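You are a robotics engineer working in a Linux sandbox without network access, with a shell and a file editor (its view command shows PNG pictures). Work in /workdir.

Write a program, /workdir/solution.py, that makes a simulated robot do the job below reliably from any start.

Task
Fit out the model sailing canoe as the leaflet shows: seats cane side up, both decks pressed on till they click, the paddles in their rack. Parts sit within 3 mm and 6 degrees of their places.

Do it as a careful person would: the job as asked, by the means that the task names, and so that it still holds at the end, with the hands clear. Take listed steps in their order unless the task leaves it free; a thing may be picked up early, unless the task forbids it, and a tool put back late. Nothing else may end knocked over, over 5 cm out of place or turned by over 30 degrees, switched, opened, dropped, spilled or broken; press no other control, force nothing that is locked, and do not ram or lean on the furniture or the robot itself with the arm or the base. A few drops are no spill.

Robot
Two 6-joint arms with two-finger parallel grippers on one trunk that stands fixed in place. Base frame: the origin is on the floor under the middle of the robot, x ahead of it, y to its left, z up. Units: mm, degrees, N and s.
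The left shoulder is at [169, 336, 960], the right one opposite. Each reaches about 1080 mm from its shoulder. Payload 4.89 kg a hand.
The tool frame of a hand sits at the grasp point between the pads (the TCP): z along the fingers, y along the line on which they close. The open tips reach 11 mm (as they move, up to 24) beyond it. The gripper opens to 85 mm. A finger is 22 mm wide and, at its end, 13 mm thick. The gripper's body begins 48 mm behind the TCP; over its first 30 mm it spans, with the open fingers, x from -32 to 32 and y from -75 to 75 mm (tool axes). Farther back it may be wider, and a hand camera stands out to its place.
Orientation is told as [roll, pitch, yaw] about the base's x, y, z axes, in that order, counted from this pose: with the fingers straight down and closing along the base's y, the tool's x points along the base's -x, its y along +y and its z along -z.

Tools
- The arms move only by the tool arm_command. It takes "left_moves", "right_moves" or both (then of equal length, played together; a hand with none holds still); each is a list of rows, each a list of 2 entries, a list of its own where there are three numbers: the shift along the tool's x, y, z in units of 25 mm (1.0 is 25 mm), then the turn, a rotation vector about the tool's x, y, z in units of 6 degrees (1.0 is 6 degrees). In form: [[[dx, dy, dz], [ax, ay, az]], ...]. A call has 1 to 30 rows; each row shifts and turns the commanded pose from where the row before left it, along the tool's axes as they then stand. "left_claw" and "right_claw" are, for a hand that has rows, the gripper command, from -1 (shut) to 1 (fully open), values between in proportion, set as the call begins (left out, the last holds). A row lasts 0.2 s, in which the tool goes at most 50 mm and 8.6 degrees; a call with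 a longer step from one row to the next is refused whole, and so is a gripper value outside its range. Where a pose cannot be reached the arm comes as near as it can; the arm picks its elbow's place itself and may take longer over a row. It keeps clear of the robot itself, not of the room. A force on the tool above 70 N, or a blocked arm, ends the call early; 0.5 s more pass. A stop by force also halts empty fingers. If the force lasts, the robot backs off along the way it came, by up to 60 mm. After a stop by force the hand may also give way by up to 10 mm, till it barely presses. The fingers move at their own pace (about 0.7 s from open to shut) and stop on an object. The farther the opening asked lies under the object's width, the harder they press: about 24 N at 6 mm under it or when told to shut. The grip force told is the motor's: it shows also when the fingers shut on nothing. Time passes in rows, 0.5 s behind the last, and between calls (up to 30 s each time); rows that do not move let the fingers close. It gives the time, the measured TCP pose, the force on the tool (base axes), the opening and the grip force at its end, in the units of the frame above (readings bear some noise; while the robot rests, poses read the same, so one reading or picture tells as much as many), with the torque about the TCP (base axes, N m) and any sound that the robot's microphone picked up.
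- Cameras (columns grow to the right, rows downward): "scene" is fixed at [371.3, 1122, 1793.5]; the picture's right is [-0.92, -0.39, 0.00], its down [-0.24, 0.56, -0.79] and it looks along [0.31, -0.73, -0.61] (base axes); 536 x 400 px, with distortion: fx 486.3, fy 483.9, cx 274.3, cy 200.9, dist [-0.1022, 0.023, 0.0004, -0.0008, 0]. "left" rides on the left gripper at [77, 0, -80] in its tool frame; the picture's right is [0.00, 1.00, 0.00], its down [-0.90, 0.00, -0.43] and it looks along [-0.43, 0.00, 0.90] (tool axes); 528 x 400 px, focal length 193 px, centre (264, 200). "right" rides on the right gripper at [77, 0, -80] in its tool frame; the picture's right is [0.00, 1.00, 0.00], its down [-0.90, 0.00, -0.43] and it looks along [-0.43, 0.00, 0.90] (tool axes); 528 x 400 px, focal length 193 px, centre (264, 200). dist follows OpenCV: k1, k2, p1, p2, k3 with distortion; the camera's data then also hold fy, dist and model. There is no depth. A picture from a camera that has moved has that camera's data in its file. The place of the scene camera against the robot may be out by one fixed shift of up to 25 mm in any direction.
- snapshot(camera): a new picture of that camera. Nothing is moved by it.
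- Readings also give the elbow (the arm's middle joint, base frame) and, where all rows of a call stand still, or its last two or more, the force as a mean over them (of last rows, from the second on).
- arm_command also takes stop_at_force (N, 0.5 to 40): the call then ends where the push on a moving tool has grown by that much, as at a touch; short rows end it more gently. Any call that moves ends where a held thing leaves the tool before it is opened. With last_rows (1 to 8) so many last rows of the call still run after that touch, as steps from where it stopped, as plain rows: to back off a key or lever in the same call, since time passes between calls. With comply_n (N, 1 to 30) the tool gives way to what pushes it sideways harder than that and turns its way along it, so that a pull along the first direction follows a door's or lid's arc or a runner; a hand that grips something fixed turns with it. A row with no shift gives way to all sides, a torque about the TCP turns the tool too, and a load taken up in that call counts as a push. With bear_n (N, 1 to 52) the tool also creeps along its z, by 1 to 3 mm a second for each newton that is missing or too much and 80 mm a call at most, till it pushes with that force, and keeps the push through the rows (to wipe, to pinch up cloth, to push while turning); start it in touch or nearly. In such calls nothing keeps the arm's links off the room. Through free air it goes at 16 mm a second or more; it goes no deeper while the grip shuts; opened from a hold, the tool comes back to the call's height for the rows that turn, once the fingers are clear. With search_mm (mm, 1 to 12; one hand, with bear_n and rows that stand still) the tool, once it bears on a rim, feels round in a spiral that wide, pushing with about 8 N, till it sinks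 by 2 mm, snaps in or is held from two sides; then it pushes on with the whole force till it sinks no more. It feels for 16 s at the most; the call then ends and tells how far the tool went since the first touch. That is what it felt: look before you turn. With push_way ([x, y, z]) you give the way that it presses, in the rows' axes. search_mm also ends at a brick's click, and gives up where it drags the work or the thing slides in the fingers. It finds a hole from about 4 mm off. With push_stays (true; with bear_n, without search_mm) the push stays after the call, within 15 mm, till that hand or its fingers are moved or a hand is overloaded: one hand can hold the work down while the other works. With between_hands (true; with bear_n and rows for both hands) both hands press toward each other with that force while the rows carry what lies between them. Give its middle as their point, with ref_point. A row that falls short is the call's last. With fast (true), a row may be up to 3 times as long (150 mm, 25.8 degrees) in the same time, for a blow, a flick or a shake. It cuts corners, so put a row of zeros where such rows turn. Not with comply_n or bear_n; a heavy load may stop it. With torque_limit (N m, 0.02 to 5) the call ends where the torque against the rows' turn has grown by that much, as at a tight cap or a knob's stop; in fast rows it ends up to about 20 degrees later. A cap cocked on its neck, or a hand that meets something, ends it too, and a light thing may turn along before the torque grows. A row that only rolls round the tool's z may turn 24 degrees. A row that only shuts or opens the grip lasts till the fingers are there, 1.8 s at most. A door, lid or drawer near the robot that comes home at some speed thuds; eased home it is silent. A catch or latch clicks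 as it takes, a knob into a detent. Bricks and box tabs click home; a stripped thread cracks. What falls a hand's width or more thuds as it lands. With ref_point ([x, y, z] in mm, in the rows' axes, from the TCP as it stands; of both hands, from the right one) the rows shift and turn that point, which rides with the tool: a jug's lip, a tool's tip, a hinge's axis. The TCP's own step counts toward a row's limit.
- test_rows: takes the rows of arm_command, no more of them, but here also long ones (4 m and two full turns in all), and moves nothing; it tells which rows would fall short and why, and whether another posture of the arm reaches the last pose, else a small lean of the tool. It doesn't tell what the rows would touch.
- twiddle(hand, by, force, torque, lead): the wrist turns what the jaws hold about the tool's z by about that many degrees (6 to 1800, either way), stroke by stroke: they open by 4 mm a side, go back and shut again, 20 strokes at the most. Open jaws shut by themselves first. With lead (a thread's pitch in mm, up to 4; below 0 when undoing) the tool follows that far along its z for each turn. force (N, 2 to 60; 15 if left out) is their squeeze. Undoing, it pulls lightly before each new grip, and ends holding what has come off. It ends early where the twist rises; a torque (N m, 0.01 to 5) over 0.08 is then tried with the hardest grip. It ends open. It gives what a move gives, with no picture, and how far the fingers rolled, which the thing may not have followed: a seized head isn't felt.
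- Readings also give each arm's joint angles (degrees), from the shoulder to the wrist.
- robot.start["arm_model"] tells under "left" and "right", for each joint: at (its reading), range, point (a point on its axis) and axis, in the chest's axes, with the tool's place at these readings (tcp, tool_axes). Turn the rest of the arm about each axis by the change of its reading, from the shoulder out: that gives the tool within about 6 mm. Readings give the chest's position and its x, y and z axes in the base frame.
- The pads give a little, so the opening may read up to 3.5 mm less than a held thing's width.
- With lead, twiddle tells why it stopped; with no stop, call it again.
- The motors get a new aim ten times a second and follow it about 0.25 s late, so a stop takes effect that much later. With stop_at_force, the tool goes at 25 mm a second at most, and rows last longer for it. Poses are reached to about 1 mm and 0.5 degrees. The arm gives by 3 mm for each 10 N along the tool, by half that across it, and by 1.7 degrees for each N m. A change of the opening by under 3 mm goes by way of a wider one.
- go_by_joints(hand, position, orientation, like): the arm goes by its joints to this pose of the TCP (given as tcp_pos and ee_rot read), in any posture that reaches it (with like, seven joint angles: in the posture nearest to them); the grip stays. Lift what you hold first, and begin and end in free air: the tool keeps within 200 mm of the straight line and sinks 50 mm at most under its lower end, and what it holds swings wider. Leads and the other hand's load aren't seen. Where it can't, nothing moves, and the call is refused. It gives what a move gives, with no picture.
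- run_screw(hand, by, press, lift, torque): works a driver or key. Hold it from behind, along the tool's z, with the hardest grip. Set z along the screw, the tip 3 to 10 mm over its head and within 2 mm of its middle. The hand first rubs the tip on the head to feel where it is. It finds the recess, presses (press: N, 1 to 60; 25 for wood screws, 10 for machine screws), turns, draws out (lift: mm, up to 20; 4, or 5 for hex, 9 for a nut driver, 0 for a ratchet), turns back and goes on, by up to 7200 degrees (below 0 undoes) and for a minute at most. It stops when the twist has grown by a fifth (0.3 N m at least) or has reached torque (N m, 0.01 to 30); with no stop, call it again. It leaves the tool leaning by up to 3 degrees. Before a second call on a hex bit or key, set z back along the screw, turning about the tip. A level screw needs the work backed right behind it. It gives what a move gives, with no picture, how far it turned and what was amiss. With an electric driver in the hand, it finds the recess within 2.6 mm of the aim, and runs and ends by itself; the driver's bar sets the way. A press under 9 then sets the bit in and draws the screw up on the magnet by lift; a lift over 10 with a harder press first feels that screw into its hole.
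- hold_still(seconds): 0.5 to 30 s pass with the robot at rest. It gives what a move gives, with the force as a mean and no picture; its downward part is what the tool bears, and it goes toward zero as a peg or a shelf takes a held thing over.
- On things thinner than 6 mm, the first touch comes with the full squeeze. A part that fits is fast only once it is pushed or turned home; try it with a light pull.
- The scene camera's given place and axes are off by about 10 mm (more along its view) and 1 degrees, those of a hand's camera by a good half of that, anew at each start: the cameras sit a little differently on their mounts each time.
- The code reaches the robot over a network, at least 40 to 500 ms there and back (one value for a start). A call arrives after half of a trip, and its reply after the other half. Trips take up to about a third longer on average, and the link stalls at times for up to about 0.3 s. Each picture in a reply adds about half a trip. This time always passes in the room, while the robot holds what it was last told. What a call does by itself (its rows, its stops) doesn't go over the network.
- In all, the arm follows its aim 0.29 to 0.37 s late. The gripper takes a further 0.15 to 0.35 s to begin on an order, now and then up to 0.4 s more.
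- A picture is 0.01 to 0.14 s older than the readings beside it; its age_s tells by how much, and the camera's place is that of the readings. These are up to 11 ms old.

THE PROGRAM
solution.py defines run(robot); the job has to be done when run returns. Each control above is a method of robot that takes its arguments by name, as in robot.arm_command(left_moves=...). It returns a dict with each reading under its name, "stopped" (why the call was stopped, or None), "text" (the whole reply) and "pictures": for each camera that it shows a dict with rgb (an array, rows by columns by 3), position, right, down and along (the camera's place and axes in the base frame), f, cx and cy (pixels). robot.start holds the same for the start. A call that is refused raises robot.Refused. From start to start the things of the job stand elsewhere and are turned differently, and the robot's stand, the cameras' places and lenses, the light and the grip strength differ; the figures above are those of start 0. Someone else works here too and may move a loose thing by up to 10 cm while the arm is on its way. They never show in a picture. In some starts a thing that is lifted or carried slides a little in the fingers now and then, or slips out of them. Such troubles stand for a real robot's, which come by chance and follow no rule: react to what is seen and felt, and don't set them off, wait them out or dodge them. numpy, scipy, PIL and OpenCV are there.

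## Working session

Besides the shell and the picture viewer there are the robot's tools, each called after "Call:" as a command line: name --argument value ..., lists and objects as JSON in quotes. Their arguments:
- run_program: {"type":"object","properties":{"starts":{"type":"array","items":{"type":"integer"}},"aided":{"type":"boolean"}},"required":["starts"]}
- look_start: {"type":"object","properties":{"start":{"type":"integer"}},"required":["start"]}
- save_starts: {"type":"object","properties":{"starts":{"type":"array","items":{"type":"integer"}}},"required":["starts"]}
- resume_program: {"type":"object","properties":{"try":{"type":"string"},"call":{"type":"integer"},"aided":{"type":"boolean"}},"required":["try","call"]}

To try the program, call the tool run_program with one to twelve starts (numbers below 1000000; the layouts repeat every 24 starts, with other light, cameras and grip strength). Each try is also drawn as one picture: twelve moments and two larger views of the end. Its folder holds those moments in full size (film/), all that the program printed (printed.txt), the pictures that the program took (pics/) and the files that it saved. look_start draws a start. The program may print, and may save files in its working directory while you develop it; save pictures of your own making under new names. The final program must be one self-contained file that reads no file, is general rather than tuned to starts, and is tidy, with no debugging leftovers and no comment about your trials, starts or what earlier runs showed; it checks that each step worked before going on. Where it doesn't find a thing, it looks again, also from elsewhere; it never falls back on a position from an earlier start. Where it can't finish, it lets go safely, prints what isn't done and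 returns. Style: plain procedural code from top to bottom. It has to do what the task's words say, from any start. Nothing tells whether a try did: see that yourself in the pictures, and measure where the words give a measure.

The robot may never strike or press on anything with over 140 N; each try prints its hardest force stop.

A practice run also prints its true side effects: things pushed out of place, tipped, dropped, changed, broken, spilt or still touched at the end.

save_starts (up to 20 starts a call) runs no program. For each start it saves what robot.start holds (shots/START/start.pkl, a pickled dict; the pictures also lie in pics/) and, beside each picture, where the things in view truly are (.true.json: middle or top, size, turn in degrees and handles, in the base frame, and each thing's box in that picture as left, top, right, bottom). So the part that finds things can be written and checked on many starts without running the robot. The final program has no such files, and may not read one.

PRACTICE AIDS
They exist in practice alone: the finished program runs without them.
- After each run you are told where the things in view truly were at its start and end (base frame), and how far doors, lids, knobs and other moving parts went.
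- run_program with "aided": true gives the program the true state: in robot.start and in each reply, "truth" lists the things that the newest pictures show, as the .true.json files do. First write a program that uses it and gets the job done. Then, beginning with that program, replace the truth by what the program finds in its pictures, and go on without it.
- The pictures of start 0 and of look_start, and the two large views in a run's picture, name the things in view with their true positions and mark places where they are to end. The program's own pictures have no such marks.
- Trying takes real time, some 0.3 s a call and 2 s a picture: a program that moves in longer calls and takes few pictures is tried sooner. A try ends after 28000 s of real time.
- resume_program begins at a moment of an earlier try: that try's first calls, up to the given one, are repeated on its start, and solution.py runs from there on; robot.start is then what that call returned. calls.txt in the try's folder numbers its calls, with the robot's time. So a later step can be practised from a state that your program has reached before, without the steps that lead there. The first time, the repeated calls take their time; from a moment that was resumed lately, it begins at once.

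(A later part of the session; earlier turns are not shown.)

```bash
cd /workdir; cat src/a_geometry.py src/b_models.py
```

```text
"""Fits out the model sailing canoe, in the order of its leaflet.

Every thing on the table has a small model made of convex solids. The hand cameras find each
model by its colours and then fit its edges; a planner picks grips and paths that the arms can
reach and that touch nothing. Lengths are in mm, angles in degrees, poses are 4 x 4 matrices.
"""
import functools
import itertools
import re

import cv2
import numpy as np
from scipy.spatial import ConvexHull, cKDTree
from scipy.spatial.transform import Rotation


# ---------------------------------------------------------------- poses

def shift(x=0.0, y=0.0, z=0.0):
    pose = np.eye(4)
    pose[:3, 3] = x, y, z
    return pose


def spin(vector):
    pose = np.eye(4)
    pose[:3, :3] = Rotation.from_rotvec(np.radians(vector)).as_matrix()
    return pose


def turn(axis, degrees):
    return spin(np.eye(3)["xyz".index(axis)] * degrees)


def inverse(pose):
    return np.linalg.inv(pose)


def moved(pose, points):
    return np.asarray(points, float) @ pose[:3, :3].T + pose[:3, 3]


def rotation_vector(matrix):
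    return Rotation.from_matrix(matrix[:3, :3]).as_rotvec(degrees=True)


def nudged(pose, step):
    """The pose shifted by step[:3] and turned about its own origin by step[3:], in base axes."""
    result = spin(step[3:]) @ pose
    result[:3, 3] = pose[:3, 3] + step[:3]
    return result


def difference(pose, other):
    """The step that takes other to pose."""
    return np.r_[pose[:3, 3] - other[:3, 3], rotation_vector(pose[:3, :3] @ other[:3, :3].T)]


def apart(pose, other):
    """Distance and angle between two poses."""
    step = difference(pose, other)
    return np.linalg.norm(step[:3]), np.linalg.norm(step[3:])


def heading(pose):
    return np.degrees(np.arctan2(pose[1, 0], pose[0, 0]))


def unit(vectors):
    return vectors / np.maximum(np.linalg.norm(vectors, axis=-1, keepdims=True), 1e-9)


def frame_of(origin, y, z):
    pose = shift(*origin)
    pose[:3, :3] = np.c_[np.cross(y, z), y, z]
    return pose


def levelled(pose, point):
    """The pose tipped about one of its points till that axis of it which is most nearly upright is quite so."""
    axis = pose[:3, np.abs(pose[2, :3]).argmax()]
    way = np.cross(axis, (0, 0, np.sign(axis[2])))
    tip = unit(way) * np.degrees(np.arcsin(np.linalg.norm(way)))
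    return nudged(pose @ shift(*point), np.r_[0, 0, 0, tip]) @ inverse(shift(*point))


# ---------------------------------------------------------------- models

def box(xs, ys, zs):
    return np.array(list(itertools.product(xs, ys, zs)), float)


def prism(outline, zs):
    return np.array([(x, y, z) for x, y in outline for z in zs], float)


def circle(x, y, radius, sides=16):
    angles = (np.arange(sides) + 0.5) * 2 * np.pi / sides
    return np.c_[x + radius * np.cos(angles), y + radius * np.sin(angles)]


def rectangle(x0, x1, y0, y1):
    return np.array([(x0, y0), (x1, y0), (x1, y1), (x0, y1)], float)


def spaced(start, end, step):
    count = max(1, int(round(np.linalg.norm(end - start) / step)))
    return start + (np.arange(count)[:, None] + 0.5) / count * (end - start)


def thinned(points, cell):
    return points[np.unique((points / cell).round(), axis=0, return_index=True)[1]]


def line(points, z, paint, closed=True, rim=False):
    """Edges of a level patch whose paint lies left of the points; a rim counts only as an outline."""
    points = np.c_[points, np.full(len(points), z)]
    ends = np.roll(points, -1, 0) if closed else points[1:]
    up = np.array([0.0, 0.0, 1.0])
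    return [(a, b, up, unit(np.cross(b - a, up)) if rim else up, paint, "round" if rim else "patch")
            for a, b in zip(points, ends)]


def model(solids, lines=(), rough=(), step=3.0, bevel=0.0, sunk=-np.inf):
    """Samples faces and edges of convex solids, given as (corners, paint).

    Rough solids give no edges; faces below the height sunk mostly stand in a hole and give no colour.
    """
    planes, faces, edges, frame = [], [], list(lines), []
    for number, (corners, paint) in enumerate([*solids, *rough]):
        hull = ConvexHull(corners)
        planes.append(np.unique(hull.equations.round(6), axis=0))
        for index, triangle in enumerate(hull.simplices):
            a, b, c = corners[triangle]
            normal = hull.equations[index, :3]
            area = np.linalg.norm(np.cross(b - a, c - a)) / 2
            count = int(np.ceil(area / step ** 2))
            mix = (0.3 + np.outer(np.arange(count), [0.754878, 0.569840])) % 1
            mix = np.where(mix.sum(1, keepdims=True) > 1, 1 - mix, mix)
            faces += [(*point, *normal, area / count, PAINTS.index(paint)) for point in a + mix @ [b - a, c - a]]
            for side, neighbour in enumerate(hull.neighbors[index]):
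                other = hull.equations[neighbour, :3]
                if neighbour > index and normal @ other < 0.9999:
                    start, end = corners[np.delete(triangle, side)]
                    if np.cross(end - start, normal) @ other < 0:
                        start, end = end, start
                    frame += [start, end, *spaced(start, end, step)]
                    if number < len(solids):
                        edges.append((start, end, normal, other, paint, "sharp" if normal @ other < 0.7 else "round"))
    samples = np.array([(*point, *unit(end - start), *left, *right, PAINTS.index(paint), EDGE_KINDS.index(kind), number)
                        for number, (start, end, left, right, paint, kind) in enumerate(edges)
                        for point in spaced(start, end, 0.7 * step)]).reshape(-1, 15)
    faces, frame, pieces = np.array(faces), np.array(frame), [corners for corners, _ in [*solids, *rough]]
    shape = {"planes": np.vstack(planes), "firsts": np.cumsum([0] + [len(p) for p in planes[:-1]]),
             "corners": np.vstack(pieces), "bevel": bevel, "paints": [PAINTS.index(paint) for _, paint in [*solids, *rough]],
             "solids": np.split(np.arange(sum(map(len, pieces))), np.cumsum([len(p) for p in pieces[:-1]]))}
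    faces = faces[depth_in(shape, faces[:, :3] + 0.2 * faces[:, 3:6]) < 0]
    over, left, right = (depth_in(shape, samples[:, :3] + 0.3 * (a * samples[:, 6:9] + b * samples[:, 9:12])) > 0.1
                         for a, b in ((1, 1), (1, -1), (-1, 1)))
    drawn = samples[:, 14] < len(lines)
    shape["edges"] = samples[drawn | ~(over | left | right) | over & (left != right)]
    shape["faces"] = faces[(faces[:, 7] > 0) & (faces[:, 2] > sunk)]
    cloud = np.vstack([frame, faces[:, :3]])
    shape["cloud"], shape["coarse cloud"] = thinned(cloud, 0.6 * step), thinned(cloud, 5.0)
    shape["middle"] = (cloud.min(0) + cloud.max(0)) / 2
    shape["radius"] = np.linalg.norm(cloud - shape["middle"], axis=1).max()
    pick_samples(shape)
    return shape


def pick_samples(shape, count=110):
    """A few faces, evenly by area, and a few edges: enough to score a pose by colour."""
    area = np.cumsum(shape["faces"][:, 6])
    shape["few faces"] = shape["faces"][np.searchsorted(area, (np.arange(count) + 0.5) / count * area[-1])]
    edges = shape["edges"][shape["edges"][:, 13] < 2]
    edges = edges[~hidden_by(shape, np.eye(4), np.array([0, 0, -9000.0]), halo_of(edges))]
    shape["few edges"] = edges[np.linspace(0, len(edges) - 1, count).astype(int)]


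def halo_of(edges):
    """Points a little outside the edges."""
    return edges[:, :3] + 3.5 * unit(edges[:, 6:9] + edges[:, 9:12])


def depth_in(shape, points):
    """How deep each point lies in the shape; negative outside it."""
    heights = points @ shape["planes"][:, :3].T + shape["planes"][:, 3]
    return -np.maximum.reduceat(heights, shape["firsts"], axis=1).min(1)


def bottom_of(shape, poses):
    """The height of the shape's lowest corner at each pose."""
    return poses[..., 2, 3] + (poses[..., 2, :3] @ shape["corners"].T).min(-1)


def hidden_by(shape, pose, eye, points):
    """Which points the shape hides from the eye."""
    back = inverse(pose)
    points, eye = moved(back, points), moved(back, eye)
    near = np.linalg.norm(np.cross(unit(points - eye), shape["middle"] - eye), axis=1) < shape["radius"]
    normals, offsets = shape["planes"][:, :3], shape["planes"][:, 3] + 0.25
    at_point, at_eye = points[near] @ normals.T + offsets, normals @ eye + offsets
    crossing = at_point / np.where(np.abs(at_point - at_eye) < 1e-9, 1e-9, at_point - at_eye)
    enter = np.where(at_point > 0, np.where(at_eye > 0, 2.0, crossing), 0.0)
    leave = np.where((at_eye > 0) & (at_point <= 0), crossing, 1.0)
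    hidden = np.zeros(len(points), bool)
    hidden[near] = (np.maximum.reduceat(enter, shape["firsts"], axis=1)
                    < np.minimum.reduceat(leave, shape["firsts"], axis=1)).any(1)
    return hidden


# ---------------------------------------------------------------- the kit

PAINTS = [None, "table", "tan", "brown", "brass", "blue", "ash", "cedar", "white", "red", "dark"]
EDGE_KINDS = ["sharp", "round", "patch"]
TABLE_HEIGHT = 740.0
WORK_AREA = np.array([(560, -800), (1250, 700)])
GUNWALE = 74.0


def beam(y):
    """Half the hull's width at the gunwale, y from its middle."""
    return 46.0 * (1 - (np.abs(y) / 228.2) ** 2.4)


def hull_model():
    """Origin on the table under the hull's middle; x points to the rack, y to the stern."""
    rough, lines = [], []
    section = [(0.0, 39.5), (0.5, 39.5), (0.78, 43.0), (0.94, 54.0), (1.0, 70.0)]
    for side, y0 in itertools.product((-1, 1), range(-150, 150, 50)):
        for (f0, z0), (f1, z1) in zip(section, section[1:]):
            rough.append((np.array([(side * (f * (beam(y) - 2.3) + out * f), y, z - out * (1.01 - f))
                                    for y in (y0, y0 + 50) for f, z in ((f0, z0), (f1, z1)) for out in (0, 3.5)]), "cedar"))
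        rough.append((prism([(side * (beam(y) + out), y) for y in (y0, y0 + 50) for out in (-2.2, 2)], (70, GUNWALE)), "brown"))
    for end in (-1, 1):
        ys = end * np.linspace(150, 209, 6)
        rough.append((prism([(side * (beam(y) - 2.4), y) for y in ys for side in (-1, 1)], (72, GUNWALE)), "tan"))
        rough.append((prism([(side * (beam(y) + 2), y) for y in ys for side in (-1, 1)], (48, GUNWALE - 0.1)), "brown"))
        rough.append((box((-4.5, 4.5), (end * 167, end * 187), (GUNWALE, 78.5)), "tan"))
        rough.append((np.array([(x, end * y, z) for x in (-4, 4) for y, z in ((210, 50), (210, 76), (228, 98), (237, 95), (228, 60))]), "brown"))
        rough.append((prism(circle(0, end * 55, 2.2, 6), (39.5, 50)), "brass"))
        plate = [(-end * (beam(y) - 2.4), y) for y in ys[::-1]] + [(end * (beam(y) - 2.4), y) for y in ys]
        lines += line(np.array(plate), GUNWALE, "tan", closed=False)
        ys = end * np.linspace(-210, 210, 29)
        lines += line(np.c_[end * (beam(ys) + 2), ys], GUNWALE, "brown", closed=False, rim=True)
    for y in (48, 112):
        lines += line(rectangle(79.5, 84.5, y - 12.5, y + 12.5), 35.5, "dark")
    lines += line(circle(0, -118, 5.0, 8)[::-1], 49.2, "tan")
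    for xs, ys, zs, paint in (((-9.8, 9.8), (-127.8, -108.2), (39.5, 49.2), "tan"),
                              ((-47.7, 96.7), (-149.6, 149.6), (0, 17.0), "white")):
        rough.append((box(xs, ys, zs), paint))
        lines += line(rectangle(*xs, *ys), zs[1], paint, rim=True)
    shape = model([(box((73.3, 90.7), (20.4, 139.6), (17.0, 35.5)), "brown")], lines, rough, step=4.0)
    faces = shape["faces"][shape["faces"][:, 5] > 0.5]
    shape["faces"] = faces[~hidden_by(shape, np.eye(4), np.array([0, 0, 900.0]), faces[:, :3])]
    pick_samples(shape, 250)
    pockets = [(box((side * x, side * beam(y)), (y - half, y + half), (60, GUNWALE)), "cedar") for side in (-1, 1)
               for x, y, half in ((26, 112, 16.5), (38, 0, 10.5), (34.5, -58, 16.5), (24.5, -118, 13.5))]
    shape["cloud"] = np.vstack([shape["cloud"], model(pockets, step=4.0)["cloud"]])
    return shape


def plank_model(length, width, thickness, paint, bevel, holes=(), radius=0.0):
    """Origin in the middle; x runs along it."""
    solid = box((-length / 2, length / 2), (-width / 2, width / 2), (-thickness / 2, thickness / 2))
    lines = [edge for x in holes for edge in line(circle(x, 0, radius, 8)[::-1], thickness / 2, paint)]
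    return model([(solid, paint)], lines, step=2.5, bevel=bevel)


def deck_model(knob):
    """Origin under the knob; x points to the narrow end."""
    outline = [(y - 177, side * (beam(y) + 2)) for y in (151, 179, 207) for side in (-1, 1)]
    return model([(prism(outline, (0.2, 7.9)), "brown"), (prism(circle(0, 0, knob), (7.9, 24)), "brass")],
                 step=2.5, bevel=1.3)


def paddle_model():
    """Origin at the blade's end; the blade is wide along x."""
    blade = np.vstack([box((-12, 12), (-2, 2), (0, 42)), box((-3, 3), (-2, 2), (64, 64))])
    handle = np.vstack([box((-x, x), (-y, y), (125.5 - z, 125.5 + z)) for x, y, z in ((9, 2.5, 4), (7.5, 4, 4), (7.5, 2.5, 5.5))])
    return model([(blade, "ash"), (prism(circle(0, 0, 3, 12), (64, 120)), "ash"), (handle, "ash")], step=2.5, bevel=0.5, sunk=30)


def mast_model():
    """Origin at the foot; the sail points along x."""
    boom = prism(circle(-69, 0, 2.5, 8), (4, 104)) @ turn("y", 90)[:3, :3].T
    sail = np.array([(x, y, z) for x, z in ((4, 72), (102, 72), (4, 167)) for y in (-0.4, 0.4)])
    return model([(prism(circle(0, 0, 4, 12), (0, 190)), "tan"), (boom, "tan")], rough=[(sail, None)], step=3.0, sunk=40)


def pennant_model():
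    """Origin at the foot; the flag points along x."""
    flag = np.array([(x, y, z) for x, z in ((3, 41), (34, 51), (3, 61)) for y in (-0.4, 0.4)])
    return model([(prism(circle(0, 0, 3, 12), (0, 75)), "tan"), (flag, "red")], step=2.0, sunk=16)


def rest_model():
    rails = [(box((-140, 140), (y - 3, y + 3), (6, 16)), "blue") for y in (-24, 24)]
    return model([(box((-140, 140), (-40, 40), (1, 6)), "blue"), *rails], step=4.0)


def block_model():
    return model([(box((-110, 110), (-30, 30), (0, 22)), "blue")], step=4.0)


def leaflet_model():
    """A tent card; its printed side faces -x."""
    front, whole = (np.array([(x, y, z) for x, z in section for y in (-210, 210)]) for section in
                    (((-96, 0), (57, 265), (58, 263), (-94, 0)), ((-93, 0), (58, 262), (96, 0))))
    shape = model([(front, "white")], rough=[(whole, None)], step=10.0)
    shape["faces"] = shape["faces"][shape["faces"][:, 3] < 0]
    pick_samples(shape)
    return shape


def gripper_boxes(gap):
    """Middles and half sizes of the boxes that make up a hand, in its tool frame."""
    tip, inner = finger_tip(gap), gap / 2
    outer = min(inner + 44, 76)
    sided = [(11, inner, inner + 7, tip - 37.5, tip), (11, inner, inner + 13.5, tip - 37.5, tip - 6),
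             (19.5, inner, inner + 14, tip - 60, tip - 38), (13.5, inner, inner + 22, tip - 60, tip - 37),
             (13.5, inner, inner + 32, tip - 60, tip - 44), (15, inner, outer, tip - 80, tip - 54),
             (19.5, 20, max(outer, 68), -95, tip - 72)]
    spans = [(-x, x, *sorted((side * y0, side * y1)), z0, z1) for x, y0, y1, z0, z1 in sided for side in (-1, 1)]
    spans += [(-32, 32, -40, 40, -103, -48), (-56, -32, -19, 19, -120, -83), (38, 99, -15, 15, -120, -83),
              (-40, 40, -40, 40, -200, -103)]
    spans = np.array(spans, float).reshape(-1, 3, 2)
    return spans.mean(2), (spans[..., 1] - spans[..., 0]) / 2


def finger_tip(gap):
    """How far the finger tips reach beyond the TCP."""
    return float(np.interp(gap, [0, 14, 25, 34, 42, 64, 85], [24.2, 24.2, 23.8, 23.1, 22.1, 17.8, 10.6]))


def build_shapes():
    paddle = paddle_model()
    return {"hull": hull_model(), "rest": rest_model(), "block": block_model(), "leaflet": leaflet_model(),
            "floor board": plank_model(149.6, 25.7, 9, "tan", 0.6, (-55, 55), 3.15),
            "short seat": plank_model(62.7, 25.9, 8, "tan", 1.3), "long seat": plank_model(79, 25.9, 8, "tan", 1.3),
            "yoke": plank_model(85.7, 14, 8, "brown", 1.5), "mast thwart": plank_model(61, 20, 8, "brown", 1.2, (0,), 5.2),
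            "bow deck": deck_model(7.5), "stern deck": deck_model(8.0),
            "fore paddle": paddle, "aft paddle": paddle, "mast": mast_model(), "pennant": pennant_model()}


# How the tall parts stand in their block.
IN_BLOCK = {"mast": shift(-45, 0, 6) @ turn("z", 180) @ turn("y", 3.6),
            "fore paddle": shift(0, 0, 6) @ turn("z", 90) @ turn("x", -2),
            "aft paddle": shift(41, 0, 6) @ turn("z", 90) @ turn("x", -2),
            "pennant": shift(85.5, 0, 6) @ turn("y", 2.3)}


# Each part in the leaflet's order: its pose in the hull, and how far it sinks in.
PLACES = {"floor board": (shift(0, 0, 44) @ turn("z", 90), 10.5),
          "short seat": (shift(0, 112, 73), 5.0),
          "yoke": (shift(0, 0, 73), 5.0),
          "long seat": (shift(0, -58, 73), 5.0),
          "mast thwart": (shift(0, -118, 73), 5.0),
          "bow deck": (shift(0, -177, GUNWALE) @ turn("z", -90), 4.5),
          "stern deck": (shift(0, 177, GUNWALE) @ turn("z", 90), 4.5),
          "aft paddle": (shift(82, 112, 20.5) @ turn("z", 90), 15.0),
          "fore paddle": (shift(82, 48, 20.5) @ turn("z", 90), 15.0),
          "mast": (shift(0, -118, 40) @ turn("z", 90), 37.0),
          "pennant": (shift(0, 177, 83) @ turn("z", 90), 15.0)}
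# How far a pole leans toward its cloth when it stands in its place, and which later part holds an earlier one in.
LEANS = {"mast": 2.4, "pennant": 1.5}
HELD_IN_BY = {"floor board": "yoke", "mast thwart": "mast", "stern deck": "pennant"}
SEATS = ["long seat", "short seat"]
PLANKS = ["floor board", *SEATS, "yoke", "mast thwart"]
DECKS = ["bow deck", "stern deck"]
PADDLES = ["fore paddle", "aft paddle"]
```

```bash
cd /workdir; cat src/c_vision.py
```

```text
# ---------------------------------------------------------------- pictures

# Paint, then mean and spread of lightness, red over green and green over blue: logarithms, against the table.
PALETTE = [
    ("table", (-0.1, 0.0, 0.0), (0.25, 0.018, 0.028)),
    ("tan", (0.12, 0.17, 0.42), (0.14, 0.035, 0.1)),
    ("tan", (-0.15, 0.14, 0.28), (0.26, 0.04, 0.08)),
    ("tan", (0.2, 0.08, 0.42), (0.14, 0.04, 0.1)),
    ("tan", (0.0, 0.18, 0.6), (0.15, 0.04, 0.12)),
    ("brown", (-1.35, 0.3, 0.12), (0.3, 0.14, 0.14)),
    ("brown", (-0.85, 0.41, 0.24), (0.22, 0.06, 0.06)),
    ("brown", (-0.6, 0.27, 0.09), (0.22, 0.06, 0.045)),
    ("brown", (-0.15, 0.13, 0.02), (0.22, 0.04, 0.025)),
    ("brass", (-0.3, 0.24, 0.85), (0.35, 0.08, 0.2)),
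    ("brass", (-1.5, 0.53, 1.0), (0.3, 0.08, 0.3)),
    ("blue", (-0.38, -0.21, -0.25), (0.28, 0.045, 0.045)),
    ("ash", (-0.45, 0.3, 0.42), (0.28, 0.055, 0.13)),
    ("cedar", (-0.15, 0.37, 0.47), (0.17, 0.06, 0.13)),
    ("cedar", (-0.63, 0.52, 0.65), (0.27, 0.08, 0.15)),
    ("white", (0.3, 0.05, 0.05), (0.1, 0.02, 0.035)),
    ("white", (0.1, 0.07, 0.11), (0.18, 0.02, 0.035)),
    ("red", (-0.75, 0.9, 0.1), (0.22, 0.2, 0.1)),
    ("dark", (-1.9, 0.15, 0.05), (0.4, 0.2, 0.2)),
]
# In the shade of the hull, things take on its colour.
SHADED = [
    ("tan", (-0.4, 0.27, 0.4), (0.25, 0.035, 0.06)),
    ("white", (-0.4, 0.27, 0.4), (0.25, 0.035, 0.06)),
    ("brown", (-1.05, 0.55, 0.38), (0.16, 0.05, 0.1)),
    ("brown", (-1.3, 0.6, 0.6), (0.16, 0.05, 0.1)),
    ("cedar", (-0.85, 0.34, 0.33), (0.35, 0.06, 0.12)),
]


def colour_features(rgb):
    logs = np.log(cv2.GaussianBlur(rgb, (0, 0), 0.6) + 6)
    features = np.dstack([logs.mean(2), logs[..., 0] - logs[..., 1], logs[..., 1] - logs[..., 2]])
    top = features[:235].reshape(-1, 3)
    grey = top[(np.abs(top - (4.9, -0.05, 0.05)) < (0.5, 0.12, 0.12)).all(1)]
    return features - np.float32(np.median(grey, 0) if len(grey) > 2000 else (4.95, -0.05, 0.05))


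def paint_maps(rgb, backdrop=None):
    """For each paint, how likely each pixel is to show it rather than the table or the backdrop's paint, from 0 to 255."""
    features = colour_features(rgb)
    maps = np.zeros((len(PAINTS), *rgb.shape[:2]), np.float32)
    for paint, mean, spread in PALETTE + SHADED * (backdrop is not None):
        maps[PAINTS.index(paint)] += np.exp(-(((features - np.float32(mean)) / np.float32(spread)) ** 2).sum(2) / 2)
    behind = maps[PAINTS.index("table")]
    if backdrop is not None:
        behind = behind + np.max([one * cv2.dilate(np.uint8(backdrop == index), np.ones((5, 5))) for index, one in enumerate(maps)], 0)
    return np.uint8(255 * maps / (maps + behind + 0.03))


def camera_of(world, view):
    return view["told"] @ world["mount"][view["hand"]]


def project(world, view, points):
    """Pixels of the points, and the points in the camera's frame."""
    local = moved(inverse(camera_of(world, view)), points)
    depth = np.maximum(local[..., 2:], 1.0)
    return local[..., :2] / depth * view["f"] + view["centre"], local


def sample(image, pixels):
    flat = np.float32(pixels).reshape(-1, 2)
    padded = np.resize(flat, (len(flat) // 1000 + 1, 1000, 2)) if len(flat) else np.zeros((1, 1, 2), np.float32)
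    values = cv2.remap(image, padded, None, cv2.INTER_LINEAR).reshape(-1, *image.shape[2:])
    return values[:len(flat)].reshape(*pixels.shape[:-1], *image.shape[2:])


def clear_of_hand(view, mount):
    """A mask of the pixels that the hand's own fingers leave free."""
    mask = np.ones(view["rgb"].shape[:2], np.float32)
    to_camera = inverse(view["told"] @ mount) @ view["tool"]
    for middle, half in zip(*gripper_boxes(view["gap"])):
        if middle[2] > -90:
            local = moved(to_camera, middle + (half + 0.7) * box((-1, 1), (-1, 1), (-1, 1)))
            pixels = local[:, :2] / np.maximum(local[:, 2:], 5) * view["f"] + view["centre"]
            cv2.fillConvexPoly(mask, cv2.convexHull(pixels.round().astype(np.int32)), 0)
    mask[:3], mask[-3:], mask[:, :3], mask[:, -3:] = 0, 0, 0, 0
    return mask


def in_sight(world, view, points, ignore=()):
    """Which points the view shows, with none of the known things in front of them."""
    pixels, local = project(world, view, points)
    seen = (local[:, 2] > 20) & (sample(view["free"], pixels) > 0.99)
    eye = camera_of(world, view)[:3, 3]
    for name, pose in world["poses"].items():
        if name not in ignore and seen.any():
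            seen[seen] = ~hidden_by(world["shapes"][name], pose, eye, points[seen])
    return seen


def visible_edges(world, view, name, pose):
    """The edge samples of a thing that a view shows, and which of them are on its outline."""
    shape, eye = world["shapes"][name], camera_of(world, view)[:3, 3]
    edges = shape["edges"]
    rays = unit(moved(inverse(pose), eye) - edges[:, :3])
    left, right = (rays * edges[:, 6:9]).sum(1), (rays * edges[:, 9:12]).sum(1)
    outline = (left > 0) != (right > 0)
    facing = np.minimum(left, right)
    keep = outline | (edges[:, 13] == 0) & (facing > 0.25) | (edges[:, 13] == 2) & (facing > 0.3)
    points = moved(pose, edges[keep, :3])
    keep[keep] = in_sight(world, view, points, [name]) & ~hidden_by(shape, pose, eye, points)
    edges = edges.copy()
    edges[(right > 0) & (left <= 0), 3:6] *= -1
    outward = unit(np.cross(edges[:, 3:6], rays))
    corner = (edges[:, 6:9] + edges[:, 9:12]) / (1.001 + (edges[:, 6:9] * edges[:, 9:12]).sum(1, keepdims=True))
    edges[:, :3] += shape["bevel"] * (np.where(outline[:, None], outward, unit(corner)) - corner)
    return edges[keep], (outline | (edges[:, 13] == 2))[keep]


def match_edges(world, view, pose, edges, outline, reach):
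    """Looks across each edge sample for the edge in the picture: offset in pixels, weight, pixels per mm."""
    points = moved(pose, edges[:, :3])
    pixels, local = project(world, view, points)
    along = unit(project(world, view, moved(pose, edges[:, :3] + 0.1 * edges[:, 3:6]))[0] - pixels)
    across = np.c_[-along[:, 1], along[:, 0]]
    steps = np.arange(-reach - 2, reach + 2.1, 0.5)
    spots = pixels[:, None] + steps[:, None] * across[:, None]
    colours = sum(sample(view["rgb"], spots + side * along[:, None]) for side in (-0.8, 0, 0.8)) / 3
    slope = np.linalg.norm(colours[:, 5:-3] - colours[:, 3:-5], axis=2)
    before = np.linalg.norm(colours[:, 4:-4] - colours[:, 2:-6], axis=2)
    after = np.linalg.norm(colours[:, 6:-2] - colours[:, 4:-4], axis=2)
    paint = np.zeros(spots.shape[:2])
    for index in np.unique(edges[:, 12]).astype(int):
        paint[edges[:, 12] == index] = sample(view["paints"][index], spots[edges[:, 12] == index]) / 255
    inside, outside = paint[:, :-8], paint[:, 8:]
    belief = np.where(outline[:, None], (0.25 + 0.75 * inside) * (1 - 0.6 * outside), 0.1 + 0.3 * np.maximum(inside, outside))
    worth = (slope >= before) * (slope > after) * belief * slope / (slope + 12)
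    best = (worth * np.exp(-(steps[4:-4] / reach) ** 2)).argmax(1)
    rows = np.arange(len(best))
    low, middle, high = before[rows, best], slope[rows, best], after[rows, best]
    offset = steps[4:-4][best] + 0.25 * (high - low) / np.maximum(2 * middle - low - high, 1e-6)
    lever = np.c_[across, -(across * local[:, :2]).sum(1) / local[:, 2]] * view["f"] / local[:, 2:]
    weight = worth[rows, best]
    return np.where(weight > 0, offset, 0), weight, lever @ camera_of(world, view)[:3, :3].T, points


def fit_edges(world, name, pose, views, spread, frame=None, reaches=(6, 4, 3, 2, 2), calibrate=False):
    """Moves a model till its edges meet those in the views; spread says how far it may be off along and about the frame's axes.

    With calibrate, the cameras' mounts are fitted too. Returns the pose and the share of edges that were met.
    """
    guess, hands = pose, list(world["mount"]) if calibrate else []
    frame = shift(*pose[:3, 3]) if frame is None else frame
    in_frame = np.kron(np.eye(2), frame[:3, :3].T)
    in_frame[:3, 3:] = frame[:3, :3].T @ np.radians(np.cross(np.eye(3), frame[:3, 3] - pose[:3, 3])).T
    stiffness = in_frame.T @ np.diag(1 / np.square(spread)) @ in_frame
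    mount_stiffness = 1 / np.square([6, 6, 8, 0.7, 0.7, 0.7])
    for reach in reaches:
        rows, offsets, weights, outlines = [], [], [], []
        for view in views:
            edges, outline = visible_edges(world, view, name, pose)
            offset, weight, lever, points = match_edges(world, view, pose, edges, outline, reach)
            row = np.zeros((len(points), 6 + 6 * len(hands)))
            row[:, :6] = np.c_[lever, np.radians(np.cross(points - pose[:3, 3], lever))]
            if calibrate:
                camera, column = camera_of(world, view), 6 + 6 * hands.index(view["hand"])
                row[:, column:column + 6] = -np.c_[lever @ camera[:3, :3],
                                                   np.radians(np.cross(points - camera[:3, 3], lever)) @ camera[:3, :3]]
            rows.append(row), offsets.append(offset), weights.append(weight), outlines.append(outline)
        rows, offsets, weights = np.vstack(rows), np.concatenate(offsets), np.concatenate(weights)
        prior = np.zeros((rows.shape[1],) * 2)
        prior[:6, :6] = stiffness
        prior[6:, 6:] = np.diag(np.tile(mount_stiffness, len(hands)))
        drift = np.concatenate([difference(pose, guess), *(difference(world["mount"][hand], np.eye(4)) for hand in hands)])
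        step = np.zeros(len(drift))
        for scale in (reach / 2, reach / 3, reach / 4, reach / 5):
            weighted = rows.T * weights / (1 + ((offsets - rows @ step) / scale) ** 2)
            step = np.linalg.solve(weighted @ rows + prior, weighted @ offsets - prior @ drift)
        pose = nudged(pose, step[:6])
        for index, hand in enumerate(hands, 1):
            world["mount"][hand] = world["mount"][hand] @ nudged(np.eye(4), step[6 * index:6 * index + 6])
    met = (np.exp(-((offsets - rows @ step) / 0.8) ** 2) * np.minimum(weights / 0.15, 1))[np.concatenate(outlines)]
    return pose, met.sum() / (len(met) + 5)


def silhouettes(world, view, names):
    """The outline in the view and the paint of each solid of those things, the lowest first."""
    found = []
    for name in names:
        shape = world["shapes"][name]
        corners = moved(world["poses"][name], shape["corners"])
        pixels, local = project(world, view, corners)
        found += [(corners[solid, 2].mean(), cv2.convexHull(pixels[solid].round().astype(np.int32)), paint)
                  for solid, paint in zip(shape["solids"], shape["paints"]) if local[solid, 2].min() > 5]
    return [one[1:] for one in sorted(found, key=lambda one: one[0])]


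def colour_evidence(world, name, view, behind):
    """Paint maps running from -128 to 127, and 0 where the hand or one of the known things may be in the way.

    A fallen part may lie anywhere, so for it a paint counts only where the things behind don't explain it.
    """
    mask, paints, others = np.int8(view["free"]), view["paints"], [other for other in world["poses"] if other != name]
    for outline, _ in silhouettes(world, view, [other for other in others if other not in behind]):
        cv2.fillConvexPoly(mask, outline, 0)
        cv2.polylines(mask, [outline], True, 0, 2)
    if name in world["fallen"]:
        backdrop = np.zeros(mask.shape, np.uint8)
        for outline, paint in silhouettes(world, view, [other for other in others if other in behind]):
            cv2.fillConvexPoly(backdrop, outline, paint)
        paints = paint_maps(view["rgb"], backdrop)
    return mask * (paints - 128).view(np.int8), mask


def colour_scores(world, name, poses, views, evidence):
    """How well each pose covers the thing's paint and leaves none of it just outside: 1 at best, poor if hidden or in the table."""
    if len(poses) > 500:
        return np.concatenate([colour_scores(world, name, half, views, evidence) for half in np.array_split(poses, 2)])
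    faces, edges = world["shapes"][name]["few faces"], world["shapes"][name]["few edges"]
    points = np.vstack([faces[:, :3], halo_of(edges)])
    points, paints = np.float32(np.c_[points, np.ones(len(points))].T), np.r_[faces[:, 7], edges[:, 12]].astype(int)
    middles = poses[:, :3] @ np.r_[world["shapes"][name]["middle"], 1]
    total, seen, faces_seen = np.zeros((3, len(poses)))
    for view, (maps, mask) in zip(views, evidence):
        pixels, local = project(world, view, middles)
        margin = world["shapes"][name]["radius"] * view["f"] / np.maximum(local[:, 2:], 1)
        shown = (np.abs(pixels - view["centre"]) < view["centre"] + margin).all(1) & (local[:, 2] > 20)
        relative = inverse(camera_of(world, view)) @ poses[shown]
        eyes = -np.einsum("nji,nj->ni", relative[:, :3, :3], relative[:, :3, 3])
        area = np.maximum(eyes @ faces[:, 3:6].T - (faces[:, :3] * faces[:, 3:6]).sum(1), 0)
        left, right = (eyes @ normal.T > (edges[:, :3] * normal).sum(1) for normal in (edges[:, 6:9], edges[:, 9:12]))
        halo = left != right
        weights = np.c_[area * (0.65 / (area.sum(1, keepdims=True) + 1e-6)), halo * (-0.35 / (halo.sum(1, keepdims=True) + 1e-6))]
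        x, y, z = (np.float32(relative[:, axis]) @ points for axis in range(3))
        scale = np.float32(view["f"]) / np.maximum(z, 1)
        columns = np.clip(x * scale + np.float32(view["centre"][0] + 0.5), 0, mask.shape[1] - 1).astype(np.int32)
        rows = np.clip(y * scale + np.float32(view["centre"][1] + 0.5), 0, mask.shape[0] - 1).astype(np.int32)
        spots = rows * mask.shape[1] + columns
        total[shown] += (weights * maps.take(spots + paints * mask.size)).sum(1) / 127
        weights = np.abs(weights) * mask.take(spots)
        seen[shown] += weights.sum(1)
        faces_seen[shown] += weights[:, :len(faces)].sum(1)
    enough, sunk = min(len(views), 3), np.maximum(world["table"] - 6 - bottom_of(world["shapes"][name], poses), 0)
    return (total - np.maximum(0.25 * enough - faces_seen, 0)) / (0.8 * seen + 0.2 * enough) - sunk / 50


def scattered(world, poses, spread, frame=None):
    """Each pose with a random step along and about the frame's axes; without one, about the pose's own origin."""
    steps = np.tile(np.eye(4), (len(poses), 1, 1))
    frames = steps.copy()
    frames[:, :3, 3] = poses[:, :3, 3]
    frames = frames if frame is None else frame
    steps[:, :3, 3] = world["random"].normal(size=(len(poses), 3)) * spread[:3]
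    steps[:, :3, :3] = Rotation.from_rotvec(world["random"].normal(size=(len(poses), 3)) * spread[3:], degrees=True).as_matrix()
    return frames @ steps @ inverse(frames) @ poses


def best_distinct(poses, scores, count, distance, angle):
    chosen, scores = [], scores.copy()
    while len(chosen) < count and np.isfinite(scores).any():
        best = poses[scores.argmax()]
        chosen.append(best)
        aligned = (poses[:, :3, :3] * best[:3, :3]).sum((1, 2)) > 1 + 2 * np.cos(np.radians(angle))
        scores[aligned & (np.linalg.norm(poses[:, :3, 3] - best[:3, 3], axis=1) < distance)] = -np.inf
    return np.array(chosen)


def main_paint(shape):
    """The paint that covers most of a shape, and points on its faces of that paint."""
    paint = np.bincount(shape["few faces"][:, 7].astype(int)).argmax()
    return paint, shape["few faces"][shape["few faces"][:, 7] == paint, :3]


def seeds_in_space(world, name, views, evidence, count=20000):
    """Poses of any kind, near where a part has fallen, that put some face of it on a spot that the views show in its paint."""
    random, shape = world["random"], world["shapes"][name]
    paint, faces = main_paint(shape)
    spots = np.r_[moved(world["fallen"][name], shape["middle"])[:2], world["table"]] + np.c_[
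        random.normal(0, 50 + shape["radius"] / 2, (400000, 2)), np.abs(random.normal(0, 70, 400000))]
    votes = sum(sample(np.float32(maps[paint]), project(world, view, spots)[0]) for view, (maps, _) in zip(views, evidence))
    spots = thinned(spots[np.argsort(-votes)[:300]], 5.0)
    poses = np.tile(np.eye(4), (count, 1, 1))
    poses[:, :3, :3] = Rotation.from_quat(random.normal(size=(count, 4))).as_matrix()
    poses[:, :3, 3] = random.choice(spots, count) - np.einsum("nij,nj->ni", poses[:, :3, :3], random.choice(faces, count))
    return poses[bottom_of(shape, poses) > world["table"] - 8]


def seeds_on_paint(world, name, stances, views, evidence, count=4000):
    """Random poses, each in one of the stances over the table, that put some face of the thing on a patch of its paint."""
    random, shape = world["random"], world["shapes"][name]
    paint, faces = main_paint(shape)
    rays, eyes, chances = [], [], []
    for view, (maps, _) in zip(views, evidence):
        camera = camera_of(world, view)
        mask = cv2.morphologyEx(np.uint8(maps[paint] > 38), cv2.MORPH_OPEN, np.ones((2, 2)))
        _, patches, statistics, _ = cv2.connectedComponentsWithStats(mask)
        pixels = np.argwhere(mask)[:, ::-1]
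        rays.append(np.c_[(pixels - view["centre"]) / view["f"], np.ones(len(pixels))] @ camera[:3, :3].T)
        eyes.append(np.tile(camera[:3, 3], (len(pixels), 1)))
        chances.append(1 / np.maximum(statistics[patches[mask > 0], cv2.CC_STAT_AREA], 0.15 * shape["radius"] ** 2))
    rays, eyes, chances = np.vstack(rays), np.vstack(eyes), np.concatenate(chances)
    rays /= np.minimum(rays[:, 2:], -0.05)
    on_table = (eyes + rays * (world["table"] - eyes[:, 2:]))[:, :2]
    chances *= ((on_table > WORK_AREA[0]) & (on_table < WORK_AREA[1] + (2 * shape["radius"], 0))).all(1)
    if not chances.any():
        return np.zeros((0, 4, 4))
    chosen = random.choice(len(rays), count, p=chances / chances.sum())
    poses = np.tile(shift(z=world["table"]), (count, 1, 1))
    poses[:, :3, :3] = Rotation.from_euler("z", random.uniform(0, 2 * np.pi, (count, 1))).as_matrix()
    poses = poses @ random.choice(stances, count)
    spots = np.einsum("nij,nj->ni", poses[:, :3, :3], random.choice(faces, count)) + poses[:, :3, 3]
    poses[:, :2, 3] += (eyes[chosen] + rays[chosen] * (spots[:, 2:] - eyes[chosen, 2:]) - spots)[:, :2]
    return poses[((poses[:, :2, 3] > WORK_AREA[0]) & (poses[:, :2, 3] < WORK_AREA[1])).all(1)]


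def refined(world, name, pose, views, evidence, spread, frame=None):
    """A find: the pose fitted by its edges, the share of edges met, and its colour score."""
    reaches = (10, 7, 4, 3, 2) if world["shapes"][name]["radius"] > 140 else (4, 3, 2, 2)
    pose, met = fit_edges(world, name, pose, views, spread, frame, reaches)
    return pose, met, colour_scores(world, name, pose[None], views, evidence)[0]


def merit(found):
    return found[1] + found[2]


def search(world, name, seeds, views, evidence, spread, frame=None, keep=(16, 4)):
    """Improves the most promising seeds by colour, then by edges, and returns the best find."""
    if not len(seeds):
        return np.eye(4), 0.0, 0.0
    poses, scores = seeds, colour_scores(world, name, seeds, views, evidence)
    for count, scales in zip(keep, ((1, 1, 1, 0.7, 0.7, 0.5), (0.7, 0.5, 0.5, 0.35, 0.35, 0.25, 0.25, 0.15))):
        poses = best_distinct(poses, scores, count, world["shapes"][name]["radius"] / 4, 20)
        for scale in scales:
            tries = scattered(world, np.repeat(poses, 30, 0), scale * np.array(spread), frame)
            tries[::30] = poses
            scores = colour_scores(world, name, tries, views, evidence).reshape(-1, 30)
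            poses, scores = tries[np.arange(len(poses)) * 30 + scores.argmax(1)], scores.max(1)
    return max((refined(world, name, pose, views, evidence, spread, frame) for pose in poses[scores >= scores.max() - 0.2]), key=merit)
```

```bash
cd /workdir; cat src/d_arms.py
```

```text
# ---------------------------------------------------------------- arms

SIDES = {"left": 1, "right": -1}
FINGERS_DOWN = np.diag([-1.0, 1.0, -1.0, 1.0])
STILL = [[0, 0, 0], [0, 0, 0]]
LONGEST_STRETCH = 811.0
LINK_RADIUS = 62.0
SAFE_ROOM = 20.0


def tool_of(world, hand):
    pose = shift(*world["reading"][hand + "_tcp_pos"])
    pose[:3, :3] = Rotation.from_euler("xyz", world["reading"][hand + "_ee_rot"], degrees=True).as_matrix()
    return pose @ FINGERS_DOWN


def gap_of(world, hand):
    return world["reading"][hand + "_finger_gap"]


def command(world, hand, rows, gap=None, **options):
    """One call of the arm. Returns why it was stopped, or None.

    Rows count from the pose that the arm was last told, which it meets only to a millimetre or so;
    that pose is kept, and drawn toward the readings a little with each call.
    """
    if gap is not None:
        options[hand + "_claw"] = float(np.clip(gap / 42.5 - 1, -1, 1))
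    world["reading"] = world["robot"].arm_command(**{hand + "_moves": rows}, **options)
    pose, tool = world["commanded"][hand], tool_of(world, hand)
    for way, angle in rows:
        pose = pose @ shift(*np.multiply(way, 25)) @ spin(np.multiply(angle, 6))
    lost = world["reading"]["stopped"] or "bear_n" in options or apart(tool, pose)[0] > 2.5
    world["commanded"][hand] = nudged(pose, difference(tool, pose) * (1 if lost else 0.25))
    if world["held"]:
        for sound in re.findall("snap|click|pop", "".join(re.findall("heard.*", world["reading"]["text"]))):
            world["held"]["clicked"] = sound != "pop"
    return world["reading"]["stopped"]


def follow(world, hand, poses, gap=None, **options):
    """Takes the tool through the poses, a row for each. Returns whether it got to the last."""
    for first in range(0, len(poses), 29):
        chain = [world["commanded"][hand], *poses[first:first + 29]]
        steps = [inverse(before) @ after for before, after in zip(chain, chain[1:])]
        rows = [[(step[:3, 3] / 25).tolist(), (rotation_vector(step) / 6).tolist()] for step in steps]
        stopped = command(world, hand, rows + [STILL], gap, **options)
        distance, angle = apart(tool_of(world, hand), chain[-1])
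        if stopped or distance > 12 or angle > 2:
            return False
    return True


def glide(world, hand, pose, pace=5.0, gap=None, **options):
    """Moves the tool straight to a pose nearby, by pace mm a row."""
    start = world["commanded"][hand]
    step = difference(pose, start)
    count = int(max(np.linalg.norm(step[:3]), 2 * np.linalg.norm(step[3:])) / pace) + 1
    return follow(world, hand, [nudged(start, step * (row + 1) / count) for row in range(count)], gap, **options)


def settle(world, hand, pose, point):
    """Approaches the pose anew till a point that rides with the tool is right over its place."""
    for attempt in range(10):
        miss = (moved(tool_of(world, hand), point) - moved(pose, point))[:2]
        off = np.abs(miss) > 0.25 + 0.02 * attempt
        if not off.any() or not follow(world, hand, [shift(*-1.5 * np.sign(miss) * off) @ pose, pose]):
            break


def downward(world, hand):
    """The way down, in the tool's axes."""
    return (-tool_of(world, hand)[2, :3]).tolist()


def bear_down(world, hand, force, floor):
    """Lets the tool sink till it bears with that force or has come down to the height floor."""
    for _ in range(8):
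        before = tool_of(world, hand)[2, 3]
        stopped = command(world, hand, [STILL] * 10, bear_n=force, push_way=downward(world, hand))
        if stopped or not floor < tool_of(world, hand)[2, 3] < before - 0.5:
            break


def weight_on(world, hand):
    command(world, hand, [STILL] * 10)
    return -world["reading"][hand + "_mean force"][2]


def posture(world, hand, poses):
    """For tool poses: the arm's stretch, its swivel at the shoulder, the wrist's roll, and points along its links."""
    base = world["chest"] + (60, 420 * SIDES[hand], 0)
    along = poses[:, :3, 2]
    wrist = poses[:, :3, 3] - 242 * along - base
    swivel = np.arctan2(wrist[:, 1], wrist[:, 0]) + SIDES[hand] * np.arcsin(134 / np.maximum(np.hypot(wrist[:, 0], wrist[:, 1]), 140))
    across = np.c_[-np.sin(swivel), np.cos(swivel), 0 * swivel]
    ahead = unit(np.cross(along, across))
    knuckle = wrist - 100 * ahead
    forearm = knuckle + 134 * SIDES[hand] * across
    stretch = np.linalg.norm(forearm, axis=1, keepdims=True)
    elbow = 0.52 * forearm + np.cross(unit(forearm), across) * np.sqrt(np.maximum(425 ** 2 - (0.52 * stretch) ** 2, 0))
    roll = np.arctan2(-(poses[:, :3, 1] * ahead).sum(1), (poses[:, :3, 1] * np.cross(ahead, along)).sum(1))
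    links = [a + (b - a) * share for a, b, count in ((wrist + 45 * along, knuckle, 1), (wrist, knuckle, 2), (knuckle, forearm, 3), (forearm, elbow, 8))
             for share in np.arange(count) / count]
    return stretch[:, 0], np.degrees(swivel), np.degrees(roll), base + np.stack(links, 1)


def strain(world, hand, poses):
    """How near the poses are to the limits of the arm: 0 where they are easy, infinite out of reach."""
    stretch, _, roll, _ = posture(world, hand, poses)
    lean = np.degrees(np.arccos(np.clip(-poses[:, 2, 2], -1, 1)))
    cost = (np.maximum(stretch - 760, 0) / 40) ** 2 + (np.maximum(np.abs(roll) - 110, 0) / 60) ** 2 + (lean / 60) ** 2
    return np.where((stretch < LONGEST_STRETCH) & (stretch > 230) & (np.abs(roll) < 170) & (lean < 68), cost, np.inf)


def obstacles_of(points):
    """The points, highest first, and a tree to search those that stand tall."""
    points = np.float32(points[np.argsort(-points[:, 2])])
    return np.ascontiguousarray(points.T), cKDTree(points[points[:, 2] > TABLE_HEIGHT + 30])


def obstacles(world, ignore=(), cloud="coarse cloud"):
    clouds = [moved(pose, world["shapes"][name][cloud]) for name, pose in world["poses"].items() if name not in ignore]
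    return obstacles_of(np.vstack([np.zeros((0, 3)), *clouds]))


@functools.lru_cache(maxsize=None)
def hand_boxes(gap):
    """The boxes of a hand, with a margin round all but the fingers."""
    middles, halves = gripper_boxes(gap)
    return np.float32(middles), np.float32(halves + 2.0 * (middles[:, 2:] < -20) + 3.0 * (middles[:, 2:] < -70))


def lowest(poses, gap, load=None):
    """The height of the lowest corner of the hand or its load, at each tool pose."""
    middles, halves = hand_boxes(gap)
    heights = (poses[:, 2, :3] @ middles.T - np.abs(poses[:, 2, :3]) @ halves.T).min(1)
    return np.minimum(poses[:, 2, 3] + heights, bottom_of(load[0], poses @ load[1]) if load else np.inf)


def arm_room(world, hand, poses, scene):
    """How far the links of the arm keep from the obstacles and the table, at each tool pose."""
    links = posture(world, hand, poses)[3]
    return np.minimum(scene[1].query(links, distance_upper_bound=LINK_RADIUS + 50)[0], links[..., 2] - world["table"]).min(1) - LINK_RADIUS


def within(points, low, high):
    """Which of the points, given as rows of x, y and z, lie in a box."""
    return ((points > np.float32(low)[:, None]) & (points < np.float32(high)[:, None])).all(0)


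def hand_room(pose, gap, scene, load=None, room=35.0):
    """How far a hand and its load, a shape and its pose in the tool, keep from the obstacles; no more than room."""
    points = scene[0][:, scene[0][2] > lowest(pose[None], gap, load)[0] - room]
    points = np.float32(pose[:3, :3].T) @ (points - np.float32(pose[:3, 3:]))
    if load:
        corners = moved(load[1], load[0]["corners"])
        near = points[:, within(points, corners.min(0) - room, corners.max(0) + room)].T
        room = min(room, -depth_in(load[0], moved(inverse(load[1]), near)).max(initial=-room))
    middles, halves = hand_boxes(gap)
    for group in (middles[:, 2] > -20, (middles[:, 2] <= -20) & (middles[:, 2] > -70), middles[:, 2] <= -70):
        near = points[:, within(points, (middles - halves)[group].min(0) - room, (middles + halves)[group].max(0) + room)]
        beyond = np.maximum(np.abs(near - middles[group, :, None]) - halves[group, :, None], 0)
        room = min(room, np.sqrt((beyond ** 2).sum(1).min(initial=room ** 2)))
    return room


def open_room(world, hand, poses, gap, scene, load=None):
    """The room that the arm's links have, and that the hand has above whatever may lie about on the table."""
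    return np.minimum(arm_room(world, hand, poses, scene), np.maximum(lowest(poses, gap, load) - world["table"] - 25, 2))


def poses_of(states):
    """Tool poses for rows of x, y, z, lean about x and y, and yaw."""
    states = np.array(states, float).reshape(-1, 6)
    poses = np.tile(np.eye(4), (len(states), 1, 1))
    poses[:, :3, 3] = states[:, :3]
    poses[:, :3, :3] = (Rotation.from_rotvec(states[:, 3:] * (1, 1, 0), degrees=True)
                        * Rotation.from_rotvec(states[:, 3:] * (0, 0, 1), degrees=True)).as_matrix()
    return poses @ FINGERS_DOWN


def state_of(world, hand, pose):
    """The row for a tool pose; its yaw counts as the wrist turns, so that paths between rows pass no stop."""
    lean = unit(np.array([pose[1, 2], -pose[0, 2], 0])) * np.degrees(np.arccos(np.clip(-pose[2, 2], -1, 1)))
    yaw = heading(spin(-lean) @ pose @ FINGERS_DOWN)
    _, swivel, roll, _ = posture(world, hand, pose[None])
    return np.r_[pose[:3, 3], lean[:2], yaw + 360 * np.round((swivel[0] + roll[0] - yaw) / 360)]


def detours(world, start, end):
    """Corner points of paths from start to end, the plain and low ones first."""
    yield [start, end]
    random = world["random"]
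    for attempt in range(1000):
        wildness = min(attempt / 100, random.uniform(0.3, 2))
        top = max(start[2], end[2]) + random.uniform(-10, min(10 + (4 if world["held"] else 12) * attempt, 250))
        halves = []
        for one, other in ((start, end), (end, start)):
            corner = one + (other - one) * random.uniform(0, min(0.2 + wildness, 0.6)) * (attempt > 8)
            corner[:2] += wildness * np.array([-abs(random.normal(0, 120)), random.normal(0, 60)])
            corner[2] = one[2] + (top - one[2]) * (1 if attempt % 3 == 0 else random.uniform(0.4, 1))
            corner[4] -= min(wildness, 1) * random.uniform(0, 25)
            upward = [one + np.eye(6)[2] * (corner[2] - one[2]) * random.uniform(0.2, 1)] if attempt > 30 and random.random() < 0.6 else []
            halves.append([one, *upward, corner])
        yield halves[0] + halves[1][::-1]


def route(world, hand, target, gap):
    """Poses, a row apart, that lead to the target within reach and clear of everything; None if none is found."""
    ends = np.array([tool_of(world, hand), target])
    load = load_of(world, hand)
    scene = obstacles(world, [world["held"]["name"]] if load else [])
    at_start, at_end = np.minimum(open_room(world, hand, ends, gap, scene, load), [hand_room(pose, gap, scene, load) for pose in ends])
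    for attempt, corners in enumerate(detours(world, *(state_of(world, hand, pose) for pose in ends))):
        counts = [int(max(np.linalg.norm((b - a)[:3]) / 5, np.linalg.norm((b - a)[3:]) / 1.3)) + 1 for a, b in zip(corners, corners[1:])]
        poses = poses_of(np.vstack([np.linspace(a, b, count + 1)[1:] for a, b, count in zip(corners, corners[1:], counts)]))
        steps = np.arange(len(poses))
        needed = np.clip(np.minimum(at_start + 0.6 * steps, at_end + 0.6 * steps[::-1]) - 2.5, 0.5, max(SAFE_ROOM - attempt / 15, 6))
        rooms = open_room(world, hand, poses, gap, scene, load)
        if (rooms < needed).any() or not np.isfinite(strain(world, hand, poses[2:])).all():
            continue
        for index in world["random"].permutation(steps[::2]):
            rooms[index] = hand_room(poses[index], gap, scene, load, min(rooms[index], 35))
            if rooms[index] < needed[index]:
                break
        else:
            return paced(poses, rooms, np.cumsum(counts) - 1)
    return None


def paced(poses, rooms, corners):
    """Thins out a path so that the arm goes the faster the more room it has, and slows down for the corners."""
    rows, index = [], -1
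    for corner in corners:
        while index < corner:
            stride = int(np.clip(rooms[max(index, 0):index + 8].min() / 4, 1, 7))
            while apart(poses[min(index + stride, corner)], poses[max(index, 0)])[1] > (6.6 if index >= 0 else 4):
                stride -= 1
            index = min(index + min(stride, max(3, (corner - index + 1) // 2)), corner)
            rows.append(poses[index])
    return rows


def load_of(world, hand):
    held = world["held"]
    return (world["shapes"][held["name"]], held["pose"]) if held and held["hand"] == hand else None


def parking(hand):
    return shift(400, 600 * SIDES[hand], 1080) @ FINGERS_DOWN


def go(world, hand, target, gap=None):
    """Takes a hand to the target through free air; where no path leads there, it first rises a little."""
    path = route(world, hand, target, gap or gap_of(world, hand))
    if path is None and tool_of(world, hand)[2, 3] < world["table"] + 260:
        glide(world, hand, shift(z=25) @ world["commanded"][hand], 3, stop_at_force=5)
        path = route(world, hand, target, gap or gap_of(world, hand))
    return path is not None and follow(world, hand, path, gap)


def travel(world, hand, target, gap=None):
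    """Takes a hand to the target, with the other one out of the way. Returns whether it arrived."""
    other = "right" if hand == "left" else "left"
    parked = apart(tool_of(world, other), parking(other))[0] < 60 or go(world, other, parking(other))
    return parked and go(world, hand, target, gap)
```

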